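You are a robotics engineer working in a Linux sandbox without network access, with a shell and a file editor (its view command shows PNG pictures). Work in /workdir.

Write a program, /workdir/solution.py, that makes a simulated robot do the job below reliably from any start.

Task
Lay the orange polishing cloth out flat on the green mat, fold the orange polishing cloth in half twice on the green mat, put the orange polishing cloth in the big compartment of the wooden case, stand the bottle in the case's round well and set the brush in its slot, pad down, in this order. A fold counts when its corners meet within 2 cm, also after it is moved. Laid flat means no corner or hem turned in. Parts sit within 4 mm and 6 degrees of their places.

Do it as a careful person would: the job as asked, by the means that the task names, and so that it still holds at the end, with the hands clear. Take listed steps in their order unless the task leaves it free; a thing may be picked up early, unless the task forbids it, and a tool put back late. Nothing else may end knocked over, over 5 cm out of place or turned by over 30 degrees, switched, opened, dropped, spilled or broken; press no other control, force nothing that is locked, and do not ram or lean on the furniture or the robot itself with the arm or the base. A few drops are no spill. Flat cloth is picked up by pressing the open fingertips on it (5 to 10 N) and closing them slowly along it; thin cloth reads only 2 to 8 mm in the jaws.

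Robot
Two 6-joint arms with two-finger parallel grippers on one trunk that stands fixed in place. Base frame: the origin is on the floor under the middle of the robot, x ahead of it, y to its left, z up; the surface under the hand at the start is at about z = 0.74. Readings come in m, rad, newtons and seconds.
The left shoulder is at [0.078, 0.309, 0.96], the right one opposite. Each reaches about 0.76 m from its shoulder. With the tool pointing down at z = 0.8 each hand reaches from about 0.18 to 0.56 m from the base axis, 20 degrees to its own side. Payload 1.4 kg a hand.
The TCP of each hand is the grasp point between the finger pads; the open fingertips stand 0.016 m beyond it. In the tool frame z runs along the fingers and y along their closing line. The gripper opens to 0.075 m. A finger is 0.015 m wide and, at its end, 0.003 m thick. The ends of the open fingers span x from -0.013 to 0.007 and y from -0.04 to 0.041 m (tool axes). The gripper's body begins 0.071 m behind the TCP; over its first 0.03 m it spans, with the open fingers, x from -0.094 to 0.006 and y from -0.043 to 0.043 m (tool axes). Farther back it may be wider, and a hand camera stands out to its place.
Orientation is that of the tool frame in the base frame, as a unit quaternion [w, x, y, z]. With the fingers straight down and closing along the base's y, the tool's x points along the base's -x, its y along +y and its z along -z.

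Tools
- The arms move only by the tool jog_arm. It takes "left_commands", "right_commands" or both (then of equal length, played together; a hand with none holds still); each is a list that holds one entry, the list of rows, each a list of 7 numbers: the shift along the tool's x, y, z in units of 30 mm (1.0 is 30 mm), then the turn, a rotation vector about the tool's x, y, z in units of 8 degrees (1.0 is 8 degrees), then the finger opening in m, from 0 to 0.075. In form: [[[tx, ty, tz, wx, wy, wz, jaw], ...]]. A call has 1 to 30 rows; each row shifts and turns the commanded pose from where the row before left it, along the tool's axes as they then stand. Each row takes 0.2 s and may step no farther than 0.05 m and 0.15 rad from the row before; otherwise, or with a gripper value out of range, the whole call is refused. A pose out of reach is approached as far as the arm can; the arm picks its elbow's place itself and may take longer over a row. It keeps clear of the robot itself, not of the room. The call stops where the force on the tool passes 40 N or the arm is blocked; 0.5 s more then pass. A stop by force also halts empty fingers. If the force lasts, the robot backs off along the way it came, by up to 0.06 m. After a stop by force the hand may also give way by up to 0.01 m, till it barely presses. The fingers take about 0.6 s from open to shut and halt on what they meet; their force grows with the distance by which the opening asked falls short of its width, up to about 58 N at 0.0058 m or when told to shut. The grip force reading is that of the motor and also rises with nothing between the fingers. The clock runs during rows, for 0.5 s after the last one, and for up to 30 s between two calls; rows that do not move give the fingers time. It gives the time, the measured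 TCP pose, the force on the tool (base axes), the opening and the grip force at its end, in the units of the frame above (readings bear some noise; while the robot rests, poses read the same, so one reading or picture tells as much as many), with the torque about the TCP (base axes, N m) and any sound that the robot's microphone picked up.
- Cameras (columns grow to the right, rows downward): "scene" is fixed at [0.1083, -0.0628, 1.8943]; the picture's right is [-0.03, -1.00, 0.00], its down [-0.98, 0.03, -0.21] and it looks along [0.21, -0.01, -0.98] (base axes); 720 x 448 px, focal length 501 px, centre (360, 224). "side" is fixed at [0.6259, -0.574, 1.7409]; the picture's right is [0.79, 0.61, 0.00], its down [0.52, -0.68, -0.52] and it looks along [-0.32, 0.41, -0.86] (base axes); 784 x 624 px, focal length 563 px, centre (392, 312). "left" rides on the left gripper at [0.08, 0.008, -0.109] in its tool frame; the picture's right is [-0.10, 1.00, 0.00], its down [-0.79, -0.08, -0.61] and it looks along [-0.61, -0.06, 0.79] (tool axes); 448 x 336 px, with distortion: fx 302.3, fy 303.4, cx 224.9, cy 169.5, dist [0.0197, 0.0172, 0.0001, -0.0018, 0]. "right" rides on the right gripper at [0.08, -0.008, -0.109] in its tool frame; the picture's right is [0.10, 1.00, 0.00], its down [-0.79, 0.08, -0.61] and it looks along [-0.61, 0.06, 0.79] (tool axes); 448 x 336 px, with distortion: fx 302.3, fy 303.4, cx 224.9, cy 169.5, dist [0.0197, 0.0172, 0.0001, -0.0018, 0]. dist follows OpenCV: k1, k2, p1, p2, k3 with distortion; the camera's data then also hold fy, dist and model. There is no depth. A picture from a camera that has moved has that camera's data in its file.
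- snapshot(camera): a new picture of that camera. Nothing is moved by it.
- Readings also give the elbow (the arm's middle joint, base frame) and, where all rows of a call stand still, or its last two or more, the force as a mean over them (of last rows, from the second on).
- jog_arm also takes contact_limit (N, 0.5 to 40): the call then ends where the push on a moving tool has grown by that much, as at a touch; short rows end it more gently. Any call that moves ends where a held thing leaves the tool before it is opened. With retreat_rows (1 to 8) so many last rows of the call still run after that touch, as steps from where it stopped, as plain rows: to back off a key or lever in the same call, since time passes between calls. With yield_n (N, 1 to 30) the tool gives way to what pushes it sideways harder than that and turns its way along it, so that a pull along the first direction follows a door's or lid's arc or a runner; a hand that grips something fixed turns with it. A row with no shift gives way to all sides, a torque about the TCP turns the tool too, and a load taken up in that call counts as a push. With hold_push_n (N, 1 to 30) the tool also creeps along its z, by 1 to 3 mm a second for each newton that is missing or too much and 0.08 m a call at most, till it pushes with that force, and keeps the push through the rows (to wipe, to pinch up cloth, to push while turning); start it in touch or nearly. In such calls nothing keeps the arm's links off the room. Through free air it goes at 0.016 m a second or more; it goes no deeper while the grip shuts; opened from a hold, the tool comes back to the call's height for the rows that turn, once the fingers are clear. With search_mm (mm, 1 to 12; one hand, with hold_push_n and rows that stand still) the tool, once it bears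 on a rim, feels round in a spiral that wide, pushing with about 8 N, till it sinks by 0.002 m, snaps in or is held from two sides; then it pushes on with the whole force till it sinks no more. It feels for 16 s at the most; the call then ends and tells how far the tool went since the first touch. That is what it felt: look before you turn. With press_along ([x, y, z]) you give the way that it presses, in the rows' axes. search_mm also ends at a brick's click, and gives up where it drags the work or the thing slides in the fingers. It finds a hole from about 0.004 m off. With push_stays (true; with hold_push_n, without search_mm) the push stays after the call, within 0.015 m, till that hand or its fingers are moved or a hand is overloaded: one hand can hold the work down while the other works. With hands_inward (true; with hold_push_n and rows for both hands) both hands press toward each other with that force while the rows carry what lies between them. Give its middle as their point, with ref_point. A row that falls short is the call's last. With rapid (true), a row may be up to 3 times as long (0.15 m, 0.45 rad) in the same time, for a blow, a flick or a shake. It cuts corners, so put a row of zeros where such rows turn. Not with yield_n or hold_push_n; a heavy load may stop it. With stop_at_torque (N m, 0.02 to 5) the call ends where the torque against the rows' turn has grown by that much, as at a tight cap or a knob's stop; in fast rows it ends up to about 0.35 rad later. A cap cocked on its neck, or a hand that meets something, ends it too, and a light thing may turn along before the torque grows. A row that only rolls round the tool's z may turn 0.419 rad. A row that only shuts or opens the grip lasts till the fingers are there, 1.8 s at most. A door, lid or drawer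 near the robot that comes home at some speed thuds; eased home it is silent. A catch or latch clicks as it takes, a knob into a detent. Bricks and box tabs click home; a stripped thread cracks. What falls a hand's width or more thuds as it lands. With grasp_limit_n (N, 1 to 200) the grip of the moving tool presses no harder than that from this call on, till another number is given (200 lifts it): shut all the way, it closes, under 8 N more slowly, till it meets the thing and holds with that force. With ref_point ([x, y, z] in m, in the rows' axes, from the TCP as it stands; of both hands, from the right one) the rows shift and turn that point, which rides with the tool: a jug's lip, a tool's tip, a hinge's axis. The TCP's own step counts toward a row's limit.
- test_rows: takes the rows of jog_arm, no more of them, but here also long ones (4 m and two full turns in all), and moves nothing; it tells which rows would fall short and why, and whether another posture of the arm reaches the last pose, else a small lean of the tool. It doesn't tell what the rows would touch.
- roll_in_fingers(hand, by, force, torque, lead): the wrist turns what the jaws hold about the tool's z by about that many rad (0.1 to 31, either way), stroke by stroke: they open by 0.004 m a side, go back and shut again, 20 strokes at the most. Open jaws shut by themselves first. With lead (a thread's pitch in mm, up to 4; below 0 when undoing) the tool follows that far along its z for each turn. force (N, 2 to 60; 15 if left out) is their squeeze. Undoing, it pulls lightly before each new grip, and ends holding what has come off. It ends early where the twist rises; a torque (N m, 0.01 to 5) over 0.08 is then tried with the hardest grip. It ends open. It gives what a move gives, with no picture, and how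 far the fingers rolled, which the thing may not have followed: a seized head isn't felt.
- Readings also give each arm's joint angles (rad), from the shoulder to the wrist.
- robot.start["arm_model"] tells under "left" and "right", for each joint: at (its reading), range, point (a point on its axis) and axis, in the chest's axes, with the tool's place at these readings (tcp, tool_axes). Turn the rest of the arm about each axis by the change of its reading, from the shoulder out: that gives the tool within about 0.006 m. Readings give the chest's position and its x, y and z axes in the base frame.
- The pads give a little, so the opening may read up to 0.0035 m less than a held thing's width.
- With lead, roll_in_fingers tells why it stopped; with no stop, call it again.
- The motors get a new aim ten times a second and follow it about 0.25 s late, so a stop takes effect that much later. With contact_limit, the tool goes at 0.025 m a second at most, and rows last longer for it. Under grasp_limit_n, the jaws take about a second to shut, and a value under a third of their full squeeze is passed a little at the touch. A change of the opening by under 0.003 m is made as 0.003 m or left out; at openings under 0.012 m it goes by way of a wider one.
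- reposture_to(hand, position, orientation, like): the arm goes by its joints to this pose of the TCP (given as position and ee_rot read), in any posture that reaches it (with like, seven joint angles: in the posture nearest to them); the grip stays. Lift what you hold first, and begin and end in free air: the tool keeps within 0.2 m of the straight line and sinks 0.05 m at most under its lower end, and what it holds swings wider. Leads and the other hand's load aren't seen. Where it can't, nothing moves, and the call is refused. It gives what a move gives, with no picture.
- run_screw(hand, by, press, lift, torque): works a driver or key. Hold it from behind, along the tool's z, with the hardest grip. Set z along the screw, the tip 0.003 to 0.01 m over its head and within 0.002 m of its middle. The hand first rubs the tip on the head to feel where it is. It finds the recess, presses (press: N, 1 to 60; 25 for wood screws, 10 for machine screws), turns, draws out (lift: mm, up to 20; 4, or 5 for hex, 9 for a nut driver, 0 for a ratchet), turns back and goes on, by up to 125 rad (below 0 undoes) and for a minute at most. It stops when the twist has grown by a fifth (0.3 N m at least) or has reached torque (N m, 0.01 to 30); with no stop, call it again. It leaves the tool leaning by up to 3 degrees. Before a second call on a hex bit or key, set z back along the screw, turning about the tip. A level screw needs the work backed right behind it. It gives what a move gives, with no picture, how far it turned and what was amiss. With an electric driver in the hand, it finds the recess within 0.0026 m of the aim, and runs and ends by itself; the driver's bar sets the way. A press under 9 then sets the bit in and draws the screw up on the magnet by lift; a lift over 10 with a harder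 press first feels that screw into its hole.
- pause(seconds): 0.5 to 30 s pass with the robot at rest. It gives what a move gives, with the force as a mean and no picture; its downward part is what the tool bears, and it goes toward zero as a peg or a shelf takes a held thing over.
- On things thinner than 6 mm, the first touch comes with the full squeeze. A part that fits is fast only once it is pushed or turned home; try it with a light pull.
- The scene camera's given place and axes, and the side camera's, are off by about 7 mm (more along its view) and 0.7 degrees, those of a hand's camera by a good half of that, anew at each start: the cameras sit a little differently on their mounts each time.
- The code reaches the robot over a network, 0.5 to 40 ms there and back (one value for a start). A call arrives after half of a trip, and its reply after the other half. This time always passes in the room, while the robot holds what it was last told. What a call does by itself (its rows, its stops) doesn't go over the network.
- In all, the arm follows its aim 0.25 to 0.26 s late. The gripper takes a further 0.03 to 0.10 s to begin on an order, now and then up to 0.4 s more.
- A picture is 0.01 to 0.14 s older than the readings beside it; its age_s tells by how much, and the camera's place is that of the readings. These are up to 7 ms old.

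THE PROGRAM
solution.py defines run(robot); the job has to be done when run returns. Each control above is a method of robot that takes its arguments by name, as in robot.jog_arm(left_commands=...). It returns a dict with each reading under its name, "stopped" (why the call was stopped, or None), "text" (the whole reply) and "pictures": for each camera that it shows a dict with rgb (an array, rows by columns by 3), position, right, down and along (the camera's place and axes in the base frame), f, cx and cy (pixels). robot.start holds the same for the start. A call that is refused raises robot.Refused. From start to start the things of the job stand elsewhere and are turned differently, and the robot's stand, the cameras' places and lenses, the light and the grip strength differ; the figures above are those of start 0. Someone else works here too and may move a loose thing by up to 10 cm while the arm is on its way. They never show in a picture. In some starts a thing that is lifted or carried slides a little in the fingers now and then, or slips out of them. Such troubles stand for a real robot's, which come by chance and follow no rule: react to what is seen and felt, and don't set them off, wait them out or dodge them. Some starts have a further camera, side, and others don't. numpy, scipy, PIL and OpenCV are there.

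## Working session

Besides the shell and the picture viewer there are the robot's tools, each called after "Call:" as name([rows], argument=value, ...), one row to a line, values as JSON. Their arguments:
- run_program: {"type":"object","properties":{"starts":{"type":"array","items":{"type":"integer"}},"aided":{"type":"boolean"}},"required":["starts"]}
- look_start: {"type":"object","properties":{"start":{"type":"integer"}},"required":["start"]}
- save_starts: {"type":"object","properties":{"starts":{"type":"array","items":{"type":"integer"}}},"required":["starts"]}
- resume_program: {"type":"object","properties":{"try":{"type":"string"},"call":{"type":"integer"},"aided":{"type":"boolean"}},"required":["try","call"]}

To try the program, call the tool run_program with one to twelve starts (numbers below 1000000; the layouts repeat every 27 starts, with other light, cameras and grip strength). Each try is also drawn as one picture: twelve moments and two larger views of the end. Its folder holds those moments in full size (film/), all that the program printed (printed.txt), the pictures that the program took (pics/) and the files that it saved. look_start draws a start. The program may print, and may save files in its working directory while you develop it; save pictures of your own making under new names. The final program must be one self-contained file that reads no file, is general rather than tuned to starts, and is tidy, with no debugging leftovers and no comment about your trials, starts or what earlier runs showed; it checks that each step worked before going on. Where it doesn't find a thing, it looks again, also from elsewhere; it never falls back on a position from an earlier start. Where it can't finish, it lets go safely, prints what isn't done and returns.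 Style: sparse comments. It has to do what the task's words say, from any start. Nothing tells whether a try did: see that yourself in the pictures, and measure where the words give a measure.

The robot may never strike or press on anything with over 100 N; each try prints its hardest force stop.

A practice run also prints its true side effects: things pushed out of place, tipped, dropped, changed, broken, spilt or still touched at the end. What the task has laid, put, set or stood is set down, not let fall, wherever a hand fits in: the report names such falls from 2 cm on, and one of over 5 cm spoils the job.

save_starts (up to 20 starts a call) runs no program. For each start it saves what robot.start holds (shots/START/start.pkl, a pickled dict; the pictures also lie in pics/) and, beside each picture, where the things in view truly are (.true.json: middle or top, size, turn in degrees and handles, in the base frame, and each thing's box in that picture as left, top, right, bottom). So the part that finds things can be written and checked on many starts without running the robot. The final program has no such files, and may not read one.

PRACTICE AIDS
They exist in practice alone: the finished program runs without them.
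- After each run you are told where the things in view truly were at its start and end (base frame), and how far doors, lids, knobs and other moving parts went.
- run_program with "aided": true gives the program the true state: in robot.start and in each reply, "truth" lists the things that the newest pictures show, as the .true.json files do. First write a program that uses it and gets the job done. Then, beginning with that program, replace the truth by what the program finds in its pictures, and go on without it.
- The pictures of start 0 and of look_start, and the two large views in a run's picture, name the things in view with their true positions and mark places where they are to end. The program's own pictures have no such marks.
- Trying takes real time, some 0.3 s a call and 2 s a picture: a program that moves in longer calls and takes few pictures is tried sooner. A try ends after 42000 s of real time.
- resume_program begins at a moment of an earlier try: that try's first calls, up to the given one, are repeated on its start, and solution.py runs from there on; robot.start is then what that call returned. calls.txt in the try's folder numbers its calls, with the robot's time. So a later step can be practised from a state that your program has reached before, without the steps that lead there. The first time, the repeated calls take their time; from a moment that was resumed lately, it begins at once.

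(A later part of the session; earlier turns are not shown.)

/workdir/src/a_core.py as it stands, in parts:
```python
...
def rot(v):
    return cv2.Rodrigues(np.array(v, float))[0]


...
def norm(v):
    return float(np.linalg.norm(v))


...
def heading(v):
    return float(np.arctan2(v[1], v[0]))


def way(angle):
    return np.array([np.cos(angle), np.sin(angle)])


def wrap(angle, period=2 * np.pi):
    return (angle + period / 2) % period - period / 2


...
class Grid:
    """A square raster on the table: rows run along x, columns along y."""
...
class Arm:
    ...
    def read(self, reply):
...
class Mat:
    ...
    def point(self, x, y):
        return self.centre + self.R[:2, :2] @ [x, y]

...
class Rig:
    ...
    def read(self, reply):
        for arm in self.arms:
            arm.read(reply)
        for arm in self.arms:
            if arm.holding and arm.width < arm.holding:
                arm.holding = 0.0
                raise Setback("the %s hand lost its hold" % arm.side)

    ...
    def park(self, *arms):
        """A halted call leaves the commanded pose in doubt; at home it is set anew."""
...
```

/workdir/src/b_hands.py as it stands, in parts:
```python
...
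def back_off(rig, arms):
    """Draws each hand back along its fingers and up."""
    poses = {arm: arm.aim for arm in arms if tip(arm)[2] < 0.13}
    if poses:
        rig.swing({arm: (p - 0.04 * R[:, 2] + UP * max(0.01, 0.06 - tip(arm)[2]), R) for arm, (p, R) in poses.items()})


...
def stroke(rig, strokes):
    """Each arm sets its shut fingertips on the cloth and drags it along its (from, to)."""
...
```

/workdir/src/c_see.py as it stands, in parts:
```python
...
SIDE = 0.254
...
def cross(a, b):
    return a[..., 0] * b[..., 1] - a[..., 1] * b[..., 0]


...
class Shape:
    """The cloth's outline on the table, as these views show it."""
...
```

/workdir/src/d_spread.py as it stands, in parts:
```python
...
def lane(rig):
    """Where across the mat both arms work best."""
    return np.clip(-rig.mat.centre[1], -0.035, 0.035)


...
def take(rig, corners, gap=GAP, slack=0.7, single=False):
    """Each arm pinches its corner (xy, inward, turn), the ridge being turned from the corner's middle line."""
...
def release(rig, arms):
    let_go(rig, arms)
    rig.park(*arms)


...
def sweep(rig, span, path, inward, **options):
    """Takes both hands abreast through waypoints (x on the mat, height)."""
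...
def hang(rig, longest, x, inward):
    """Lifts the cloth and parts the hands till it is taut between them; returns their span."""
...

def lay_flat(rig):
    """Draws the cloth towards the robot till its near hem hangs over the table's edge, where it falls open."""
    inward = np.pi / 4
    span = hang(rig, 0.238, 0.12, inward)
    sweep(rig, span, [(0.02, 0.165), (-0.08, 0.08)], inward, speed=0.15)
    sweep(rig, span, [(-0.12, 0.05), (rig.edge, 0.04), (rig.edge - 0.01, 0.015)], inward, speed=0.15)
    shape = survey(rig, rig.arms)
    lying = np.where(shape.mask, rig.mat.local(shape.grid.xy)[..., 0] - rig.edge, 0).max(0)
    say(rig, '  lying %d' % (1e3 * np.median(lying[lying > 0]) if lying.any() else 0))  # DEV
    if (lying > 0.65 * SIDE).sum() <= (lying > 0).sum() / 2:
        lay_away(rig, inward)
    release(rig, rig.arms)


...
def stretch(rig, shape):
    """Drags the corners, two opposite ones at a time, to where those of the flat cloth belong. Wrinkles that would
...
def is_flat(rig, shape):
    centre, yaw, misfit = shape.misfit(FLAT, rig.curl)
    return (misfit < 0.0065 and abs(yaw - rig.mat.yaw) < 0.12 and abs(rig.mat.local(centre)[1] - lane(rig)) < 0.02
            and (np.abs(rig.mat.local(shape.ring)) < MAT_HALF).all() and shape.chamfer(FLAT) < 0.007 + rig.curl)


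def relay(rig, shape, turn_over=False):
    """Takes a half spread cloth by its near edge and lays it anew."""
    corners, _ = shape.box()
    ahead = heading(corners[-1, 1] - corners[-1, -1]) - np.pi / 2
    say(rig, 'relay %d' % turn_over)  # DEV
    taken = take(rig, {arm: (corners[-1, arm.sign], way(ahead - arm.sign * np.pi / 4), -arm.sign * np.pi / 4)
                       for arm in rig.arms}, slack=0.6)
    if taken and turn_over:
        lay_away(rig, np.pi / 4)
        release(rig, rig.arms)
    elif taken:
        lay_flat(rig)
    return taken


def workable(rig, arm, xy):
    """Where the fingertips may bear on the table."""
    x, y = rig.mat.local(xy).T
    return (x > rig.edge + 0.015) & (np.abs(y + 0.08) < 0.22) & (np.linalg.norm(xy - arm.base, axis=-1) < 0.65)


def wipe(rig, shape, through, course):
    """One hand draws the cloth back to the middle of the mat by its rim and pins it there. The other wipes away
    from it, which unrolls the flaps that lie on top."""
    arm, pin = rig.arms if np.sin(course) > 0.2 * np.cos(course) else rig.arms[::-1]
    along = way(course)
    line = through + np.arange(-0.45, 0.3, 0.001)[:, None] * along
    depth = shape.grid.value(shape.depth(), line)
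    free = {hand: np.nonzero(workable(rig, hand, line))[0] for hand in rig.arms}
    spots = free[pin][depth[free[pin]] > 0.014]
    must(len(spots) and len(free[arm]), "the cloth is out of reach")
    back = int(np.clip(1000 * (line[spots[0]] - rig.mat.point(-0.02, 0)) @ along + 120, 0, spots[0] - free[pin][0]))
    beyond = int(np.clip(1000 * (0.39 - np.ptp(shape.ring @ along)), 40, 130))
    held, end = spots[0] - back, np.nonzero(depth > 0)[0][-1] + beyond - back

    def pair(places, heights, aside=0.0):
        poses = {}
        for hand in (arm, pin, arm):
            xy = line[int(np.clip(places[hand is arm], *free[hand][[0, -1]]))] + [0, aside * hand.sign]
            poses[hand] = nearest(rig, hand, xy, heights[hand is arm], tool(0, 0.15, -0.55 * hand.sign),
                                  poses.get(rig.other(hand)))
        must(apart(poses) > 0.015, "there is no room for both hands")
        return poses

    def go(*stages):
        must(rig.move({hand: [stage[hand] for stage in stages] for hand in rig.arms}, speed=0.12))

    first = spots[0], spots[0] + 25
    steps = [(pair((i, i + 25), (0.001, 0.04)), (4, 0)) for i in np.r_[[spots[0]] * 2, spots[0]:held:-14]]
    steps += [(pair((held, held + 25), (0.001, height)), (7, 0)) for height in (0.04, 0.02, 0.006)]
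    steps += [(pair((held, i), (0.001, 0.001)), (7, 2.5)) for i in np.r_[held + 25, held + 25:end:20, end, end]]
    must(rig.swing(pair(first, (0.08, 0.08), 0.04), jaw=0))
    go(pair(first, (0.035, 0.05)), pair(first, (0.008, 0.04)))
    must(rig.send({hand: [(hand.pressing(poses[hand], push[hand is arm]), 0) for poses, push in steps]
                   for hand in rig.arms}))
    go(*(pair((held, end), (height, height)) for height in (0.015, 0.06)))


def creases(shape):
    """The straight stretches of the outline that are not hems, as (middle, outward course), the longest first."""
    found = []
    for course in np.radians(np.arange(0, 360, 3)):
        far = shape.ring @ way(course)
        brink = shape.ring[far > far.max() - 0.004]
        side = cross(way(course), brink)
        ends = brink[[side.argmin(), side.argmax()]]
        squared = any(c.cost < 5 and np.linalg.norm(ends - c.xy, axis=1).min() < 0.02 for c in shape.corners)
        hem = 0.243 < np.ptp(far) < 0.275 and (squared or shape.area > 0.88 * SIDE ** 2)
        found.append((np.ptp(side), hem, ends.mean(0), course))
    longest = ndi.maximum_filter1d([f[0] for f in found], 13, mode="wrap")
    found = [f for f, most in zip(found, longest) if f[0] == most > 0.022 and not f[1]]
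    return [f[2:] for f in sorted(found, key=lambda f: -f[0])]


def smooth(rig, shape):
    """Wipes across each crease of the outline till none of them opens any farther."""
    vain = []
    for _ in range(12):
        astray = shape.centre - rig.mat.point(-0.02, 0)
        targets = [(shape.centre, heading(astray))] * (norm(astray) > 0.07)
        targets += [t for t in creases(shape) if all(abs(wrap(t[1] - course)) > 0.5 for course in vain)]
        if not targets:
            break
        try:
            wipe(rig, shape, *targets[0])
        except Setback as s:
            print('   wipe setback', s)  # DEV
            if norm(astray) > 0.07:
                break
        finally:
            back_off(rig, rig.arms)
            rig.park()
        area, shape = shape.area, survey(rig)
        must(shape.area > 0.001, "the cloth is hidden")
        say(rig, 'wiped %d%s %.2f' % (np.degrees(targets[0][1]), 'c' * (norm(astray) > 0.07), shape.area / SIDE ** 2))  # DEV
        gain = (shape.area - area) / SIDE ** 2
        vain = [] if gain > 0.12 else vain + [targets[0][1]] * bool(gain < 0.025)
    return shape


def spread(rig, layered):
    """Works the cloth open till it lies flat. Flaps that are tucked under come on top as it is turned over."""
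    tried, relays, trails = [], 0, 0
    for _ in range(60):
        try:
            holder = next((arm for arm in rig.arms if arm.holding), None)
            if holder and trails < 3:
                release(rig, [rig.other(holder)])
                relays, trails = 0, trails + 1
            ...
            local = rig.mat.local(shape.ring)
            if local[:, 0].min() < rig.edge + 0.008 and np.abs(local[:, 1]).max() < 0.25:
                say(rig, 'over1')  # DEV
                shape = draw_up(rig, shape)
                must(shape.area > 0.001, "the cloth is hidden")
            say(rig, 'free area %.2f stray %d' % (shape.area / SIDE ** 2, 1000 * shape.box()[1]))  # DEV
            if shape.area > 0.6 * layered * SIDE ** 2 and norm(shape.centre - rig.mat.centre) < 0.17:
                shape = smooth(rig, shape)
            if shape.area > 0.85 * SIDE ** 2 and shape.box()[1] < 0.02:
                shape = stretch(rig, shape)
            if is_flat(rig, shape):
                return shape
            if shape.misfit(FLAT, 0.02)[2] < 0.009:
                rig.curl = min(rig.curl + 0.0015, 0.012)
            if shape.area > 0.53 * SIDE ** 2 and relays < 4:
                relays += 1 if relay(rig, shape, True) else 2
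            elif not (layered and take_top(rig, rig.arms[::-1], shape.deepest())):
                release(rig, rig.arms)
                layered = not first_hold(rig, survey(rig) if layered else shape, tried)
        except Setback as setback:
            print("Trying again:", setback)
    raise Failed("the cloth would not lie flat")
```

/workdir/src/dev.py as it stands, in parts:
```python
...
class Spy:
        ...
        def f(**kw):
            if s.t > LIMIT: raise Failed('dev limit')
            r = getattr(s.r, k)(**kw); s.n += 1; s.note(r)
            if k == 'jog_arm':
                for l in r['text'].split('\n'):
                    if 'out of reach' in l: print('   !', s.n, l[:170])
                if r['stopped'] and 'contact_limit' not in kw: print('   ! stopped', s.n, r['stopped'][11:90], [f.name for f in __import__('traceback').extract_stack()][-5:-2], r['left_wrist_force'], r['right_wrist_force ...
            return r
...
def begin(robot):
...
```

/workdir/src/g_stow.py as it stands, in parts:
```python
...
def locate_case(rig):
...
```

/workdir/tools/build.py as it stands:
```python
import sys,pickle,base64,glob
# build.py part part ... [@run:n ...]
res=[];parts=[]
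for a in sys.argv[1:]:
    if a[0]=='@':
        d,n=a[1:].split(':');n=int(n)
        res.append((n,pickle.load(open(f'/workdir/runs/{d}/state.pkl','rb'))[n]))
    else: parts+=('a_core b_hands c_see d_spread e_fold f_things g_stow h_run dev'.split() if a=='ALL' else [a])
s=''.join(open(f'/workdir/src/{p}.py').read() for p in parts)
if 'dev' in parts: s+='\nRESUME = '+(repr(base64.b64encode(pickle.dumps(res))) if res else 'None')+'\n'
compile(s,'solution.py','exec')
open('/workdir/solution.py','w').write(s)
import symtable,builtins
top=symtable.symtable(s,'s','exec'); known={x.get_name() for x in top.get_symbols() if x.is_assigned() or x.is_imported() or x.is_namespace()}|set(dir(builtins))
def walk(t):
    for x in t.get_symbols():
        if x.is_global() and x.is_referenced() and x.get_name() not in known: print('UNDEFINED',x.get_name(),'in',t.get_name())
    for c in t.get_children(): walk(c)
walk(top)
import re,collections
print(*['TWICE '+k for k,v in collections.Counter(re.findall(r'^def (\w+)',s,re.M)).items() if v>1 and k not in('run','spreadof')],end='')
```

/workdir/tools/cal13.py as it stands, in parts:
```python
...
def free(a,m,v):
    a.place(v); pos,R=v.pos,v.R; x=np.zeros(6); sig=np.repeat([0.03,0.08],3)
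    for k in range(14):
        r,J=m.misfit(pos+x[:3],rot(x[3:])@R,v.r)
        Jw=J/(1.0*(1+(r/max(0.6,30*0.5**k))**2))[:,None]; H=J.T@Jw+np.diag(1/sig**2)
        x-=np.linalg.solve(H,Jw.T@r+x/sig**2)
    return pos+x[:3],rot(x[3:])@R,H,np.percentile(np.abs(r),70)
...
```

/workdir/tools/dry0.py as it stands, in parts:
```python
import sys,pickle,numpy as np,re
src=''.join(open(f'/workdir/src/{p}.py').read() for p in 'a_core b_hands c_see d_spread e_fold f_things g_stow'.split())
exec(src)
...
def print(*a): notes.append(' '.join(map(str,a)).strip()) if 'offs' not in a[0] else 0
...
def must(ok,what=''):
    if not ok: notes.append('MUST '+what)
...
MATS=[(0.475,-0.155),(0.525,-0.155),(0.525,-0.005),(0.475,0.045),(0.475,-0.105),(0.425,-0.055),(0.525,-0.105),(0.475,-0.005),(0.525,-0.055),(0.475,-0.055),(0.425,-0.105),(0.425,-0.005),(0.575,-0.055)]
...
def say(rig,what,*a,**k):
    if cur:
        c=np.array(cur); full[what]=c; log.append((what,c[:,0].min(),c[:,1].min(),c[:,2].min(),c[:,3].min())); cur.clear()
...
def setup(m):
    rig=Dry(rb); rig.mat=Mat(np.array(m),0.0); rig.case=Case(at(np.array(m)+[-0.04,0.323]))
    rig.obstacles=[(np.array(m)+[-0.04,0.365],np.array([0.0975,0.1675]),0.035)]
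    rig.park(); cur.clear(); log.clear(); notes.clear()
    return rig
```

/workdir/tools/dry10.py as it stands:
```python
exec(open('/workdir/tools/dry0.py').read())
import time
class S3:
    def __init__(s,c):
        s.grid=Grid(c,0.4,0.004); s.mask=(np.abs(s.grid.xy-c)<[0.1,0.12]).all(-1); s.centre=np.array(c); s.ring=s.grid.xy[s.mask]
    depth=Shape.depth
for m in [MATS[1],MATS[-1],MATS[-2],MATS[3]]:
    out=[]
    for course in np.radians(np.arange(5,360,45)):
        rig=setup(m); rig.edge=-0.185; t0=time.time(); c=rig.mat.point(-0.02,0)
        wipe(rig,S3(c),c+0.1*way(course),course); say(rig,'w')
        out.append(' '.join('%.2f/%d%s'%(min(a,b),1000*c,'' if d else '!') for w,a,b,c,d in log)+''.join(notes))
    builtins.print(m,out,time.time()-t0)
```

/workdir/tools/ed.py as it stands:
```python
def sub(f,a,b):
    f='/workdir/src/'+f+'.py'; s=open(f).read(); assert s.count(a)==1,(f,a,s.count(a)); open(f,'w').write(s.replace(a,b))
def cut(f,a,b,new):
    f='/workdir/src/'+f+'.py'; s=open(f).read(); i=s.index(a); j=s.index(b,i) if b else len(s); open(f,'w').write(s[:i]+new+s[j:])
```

View /workdir/view/t.png

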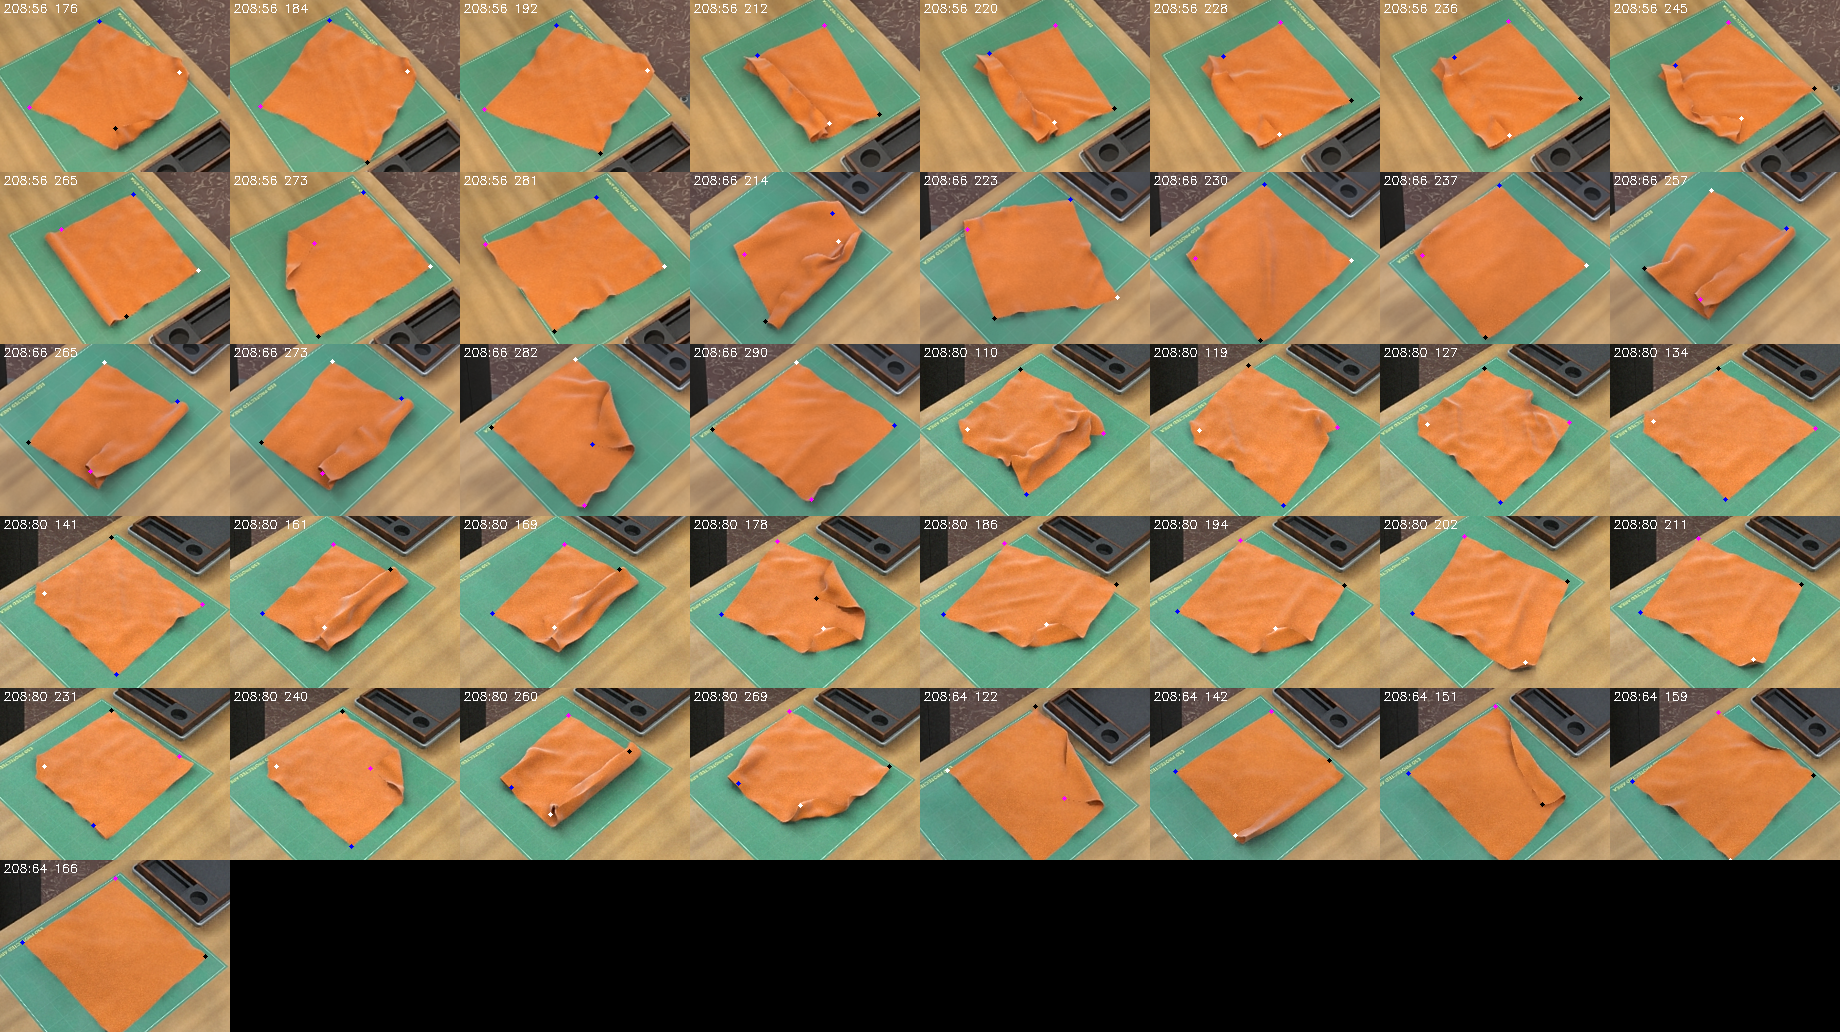

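```bash
cd /workdir && cat > /tmp/e.py <<'EOF'
exec(open('tools/ed.py').read())
sub('d_spread','''def lay_flat(rig):
    """Draws the cloth towards the robot till its near hem hangs over the table's edge, where it falls open."""
    inward = np.pi / 4
''','''def lay_flat(rig, inward):
    """Draws the cloth towards the robot till its near hem hangs over the table's edge, where it falls open."""
''')
sub('d_spread','''        lay_flat(rig)


def peer''','''        lay_flat(rig, np.pi / 4)


def peer''')
cut('d_spread','def relay(rig, shape, turn_over=False):','def workable(','''def turn_over(rig, shape):
    """Slides the cloth within reach, takes it by its far corners and lays it on its other face."""
    corners, inner = shape.box()[0], shape.grid.xy[shape.depth() > 0.018]
    back = rot([0, 0, np.pi / 2 - heading(corners[1, 1] - corners[1, -1])])[:2, :2]
    strokes = {}
    for arm in rig.arms:
        spots = inner[workable(rig, arm, inner)]
        must(len(spots), "the cloth is out of reach")
        xy = spots[np.argmin(np.linalg.norm(spots - 0.7 * corners[-1, arm.sign] - 0.3 * corners[1, arm.sign], axis=1))]
        x, y = back @ (xy - (corners[1, 1] + corners[1, -1]) / 2)
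        strokes[arm] = xy, rig.mat.point(max(0.03 + x, rig.edge + 0.015), np.clip(lane(rig) / 2 + y, -0.2, 0.14))
    say(rig, 'relay 1')  # DEV
    stroke(rig, strokes)
    shape = survey(rig)
    must(shape.area > 0.001, "the cloth is hidden")
    corners = shape.box()[0]
    ahead = heading(corners[1, 1] - corners[1, -1]) + np.pi / 2
    must(take(rig, {arm: (corners[1, arm.sign], way(ahead + arm.sign * np.pi / 4), arm.sign * np.pi / 4)
                    for arm in rig.arms}, slack=0.6), "the hands did not get hold of the corners")
    lay_flat(rig, 0.75 * np.pi)


''')
sub('d_spread','''    return (x > rig.edge + 0.015) & (np.abs(y + 0.08) < 0.22) & (np.linalg.norm(xy - arm.base, axis=-1) < 0.65)
''','''    beside_case = y < np.interp(x, (0.07, 0.11), (0.145, 0.19))
    return (x > rig.edge + 0.015) & (y > -0.3) & beside_case & (np.linalg.norm(xy - arm.base, axis=-1) < 0.66)
''')
sub('d_spread','''    back = int(np.clip(1000 * (line[spots[0]] - rig.mat.point(-0.02, 0)) @ along + 120, 0, spots[0] - free[pin][0]))
    beyond = int(np.clip(1000 * (0.39 - np.ptp(shape.ring @ along)), 40, 130))
    held, end = spots[0] - back, np.nonzero(depth > 0)[0][-1] + beyond - back
''','''    flap = int(np.clip(1000 * (0.38 - np.ptp(shape.ring @ along)), 30, 130))
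    end = np.nonzero(depth > 0)[0][-1] + flap
    back = max(1000 * (line[spots[0]] - rig.mat.point(-0.02, 0)) @ along + 120, end - max(flap - 50, 0) - free[arm][-1])
    back = int(np.clip(back, 0, spots[0] - free[pin][0]))
    held, end = spots[0] - back, end - back
    start = max(held + 25, end - 2 * flap - 20)
''')
sub('d_spread','''    first = spots[0], spots[0] + 25
    steps = [(pair((i, i + 25), (0.001, 0.04)), (4, 0)) for i in np.r_[[spots[0]] * 2, spots[0]:held:-14]]
    steps += [(pair((held, held + 25), (0.001, height)), (7, 0)) for height in (0.04, 0.02, 0.006)]
    steps += [(pair((held, i), (0.001, 0.001)), (7, 2.5)) for i in np.r_[held + 25, held + 25:end:20, end, end]]
''','''    first = spots[0], max(spots[0] + 25, start)
    steps = [(pair((i, max(i + 25, start)), (0.001, 0.04)), (4, 0)) for i in np.r_[[spots[0]] * 2, spots[0]:held:-14]]
    steps += [(pair((held, start), (0.001, height)), (7, 0)) for height in (0.04, 0.02, 0.006)]
    steps += [(pair((held, i), (0.001, 0.001)), (7, 2.5)) for i in np.r_[start, start:end:20, end, end]]
''')
cut('d_spread','def creases(shape):','def spread(rig, layered):','''def creases(shape):
    """The straight stretches of the outline that are not hems, as (middle, outward course), the likeliest first."""
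    found, yaw = [], np.radians(cv2.minAreaRect(shape.ring.astype(np.float32))[2])
    for course in np.radians(np.arange(0, 360, 3)):
        far = shape.ring @ way(course)
        brink = shape.ring[far > far.max() - 0.004]
        side = cross(way(course), brink)
        ends = brink[[side.argmin(), side.argmax()]]
        squared = any(c.cost < 5 and np.linalg.norm(ends - c.xy, axis=1).min() < 0.02 for c in shape.corners)
        aligned = shape.area > 0.75 * SIDE ** 2 and abs(wrap(course - yaw, np.pi / 2)) < 0.3
        weight = 0 if np.ptp(far) > 0.235 and (squared or aligned) else 0.3 if squared else 1
        found.append((np.ptp(side), weight, ends.mean(0), course))
    longest = ndi.maximum_filter1d([f[0] for f in found], 13, mode="wrap")
    found = [f for f, most in zip(found, longest) if f[0] == most > 0.022 and f[1]]
    return [f[2:] for f in sorted(found, key=lambda f: -f[0] * f[1])]


def smooth(rig, shape):
    """Wipes across each crease of the outline till none of them opens any farther, and stretches the cloth if it is open."""
    vain, stretched = [], False
    for _ in range(14):
        astray = shape.centre - rig.mat.point(-0.02, 0)
        targets = [(shape.centre, heading(astray))] * (norm(astray) > 0.08)
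        targets += [t for t in creases(shape) if all(abs(wrap(t[1] - course)) > 0.5 for course in vain)]
        if not targets:
            if stretched or shape.area < 0.83 * SIDE ** 2 or shape.box()[1] > 0.022:
                break
            shape, stretched = stretch(rig, shape), True
            if is_flat(rig, shape):
                break
            continue
        try:
            wipe(rig, shape, *targets[0])
        except Setback as s:
            print('   wipe setback', s)  # DEV
            if norm(astray) > 0.08:
                break
        finally:
            back_off(rig, rig.arms)
            rig.park()
        area, shape, stretched = shape.area, survey(rig), False
        must(shape.area > 0.001, "the cloth is hidden")
        say(rig, 'wiped %d%s %.2f' % (np.degrees(targets[0][1]), 'c' * (norm(astray) > 0.08), shape.area / SIDE ** 2))  # DEV
        gain = (shape.area - area) / SIDE ** 2
        vain = [] if gain > 0.12 else vain + [targets[0][1]] * bool(gain < 0.035)
    return shape


''')
sub('d_spread','''            if shape.area > 0.85 * SIDE ** 2 and shape.box()[1] < 0.02:
                shape = stretch(rig, shape)
            if is_flat''','''            if is_flat''')
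sub('d_spread','''                relays += 1 if relay(rig, shape, True) else 2
''','''                relays += 1
                turn_over(rig, shape)
''')
EOF
python3 /tmp/e.py; python3 tools/dry10.py
cat > tools/dry11.py <<'EOF'
exec(open('/workdir/tools/dry0.py').read())
class S2:
    def __init__(s,c):
        s.grid=Grid(c,0.3,0.004); s.mask=(np.abs(s.grid.xy-c)<0.125).all(-1); s.c=c; s.area=0.06
    depth=Shape.depth
    def box(s): return {k:s.c+np.array(k)*0.125 for k in product((1,-1),repeat=2)},0
def closer(rig,arm,xy,inward): return xy,inward
_data=[dict(own=np.zeros((4,3)))]
for m in MATS:
    rig=setup(m); rig.edge=-0.185
    def survey(*a): return S2(rig.mat.point(0.035-0.125,lane(rig)/2))
    turn_over(rig,S2(rig.mat.point(-0.01,0))); say(rig,'end')
    builtins.print(m,' '.join('%s %.2f/%d%s'%(w.strip()[:2],min(a,b),1000*c,'' if d else '!') for w,a,b,c,d in log),[n[-35:-12] if 'take' in n else n for n in notes])
EOF
python3 tools/dry11.py
```

```text
(0.525, -0.155) ['0.12/29', '0.11/182!', '0.12/83', '0.12/113', '0.12/29', '0.12/177', '0.12/70', '0.12/117'] 0.5395646095275879
(0.575, -0.055) ['0.12/29', '0.12/174!', '0.12/57', '0.12/111', '0.08/29', '0.12/168', '0.12/60', '0.12/115'] 0.73105788230896
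(0.425, -0.005) ['0.12/29!', '0.21/175', '0.36/51', '0.36/115', '0.12/29', '0.36/172', '0.37/59', '0.14/115'] 0.4726231098175049
(0.475, 0.045) ['0.12/29', '0.12/181', '0.36/53', '0.13/116', '0.10/29', '0.24/177', '0.35/70', '0.12/117'] 0.8269057273864746
(0.475, -0.155) ha 0.11/43 ly 0.20/56 en 0.27/77! ['510 body -0.8 tilt 0.30', ' 573 body 0.8 tilt 0.30']
(0.525, -0.155) ha 0.07/44 ly 0.20/62 en 0.31/80 ['560 body -1.1 tilt 0.45', ' 618 body 0.8 tilt 0.30']
(0.525, -0.005) ha 0.13/43 ly 0.22/54 en 0.31/80 ['573 body -0.8 tilt 0.30', ' 574 body 0.8 tilt 0.30']
(0.475, 0.045) ha 0.14/48 ly 0.18/55 en 0.31/88! ['532 body -0.8 tilt 0.30', ' 519 body 0.8 tilt 0.30']
(0.475, -0.105) ha 0.13/46 ly 0.23/56 en 0.31/83! ['511 body -0.8 tilt 0.30', ' 552 body 0.8 tilt 0.30']
(0.425, -0.055) ha 0.17/53 ly 0.27/55 en 0.31/55 ['468 body -0.8 tilt 0.30', ' 487 body 0.8 tilt 0.30']
(0.525, -0.105) ha 0.07/44 ly 0.16/55 en 0.31/78 ['561 body -0.8 tilt 0.40', ' 598 body 0.8 tilt 0.30']
(0.475, -0.005) ha 0.14/48 ly 0.21/55 en 0.31/88! ['524 body -0.8 tilt 0.30', ' 525 body 0.8 tilt 0.30']
(0.525, -0.055) ha 0.10/42 ly 0.19/54 en 0.31/80 ['566 body -0.8 tilt 0.30', ' 583 body 0.8 tilt 0.30']
(0.475, -0.055) ha 0.12/47 ly 0.19/55 en 0.31/88! ['517 body -0.8 tilt 0.30', ' 535 body 0.8 tilt 0.30']
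(0.425, -0.105) ha 0.13/51 ly 0.20/57 en 0.31/62 ['461 body -0.8 tilt 0.30', ' 506 body 0.8 tilt 0.30']
(0.425, -0.005) ha 0.16/54 ly 0.33/48 en 0.31/47 ['476 body -0.8 tilt 0.30', ' 477 body 0.8 tilt 0.30']
(0.575, -0.055) ha 0.03/38 ly 0.21/64 en 0.31/82 ['616 body -1.3 tilt 0.45', ' 631 body 0.9 tilt 0.45']
```

```bash
cd /workdir && cat > src/exp94.py <<'EOF'
def open_out(rig, holder):
    span = hang(rig, 0.3, -0.14, np.pi / 2)
    sweep(rig, span, [(-0.08, 0.165), (0.04, 0.015)], np.pi / 2, speed=0.15)
    release(rig, rig.arms)
def main(robot):
    global LIMIT
    LIMIT = 500
    rig = begin(robot); locate_case(rig)
    shape = spread(rig, False); say(rig, 'flat')
EOF
python3 tools/build.py $(cat tools/ALL) exp94
```

```text
TWICE open_out
```

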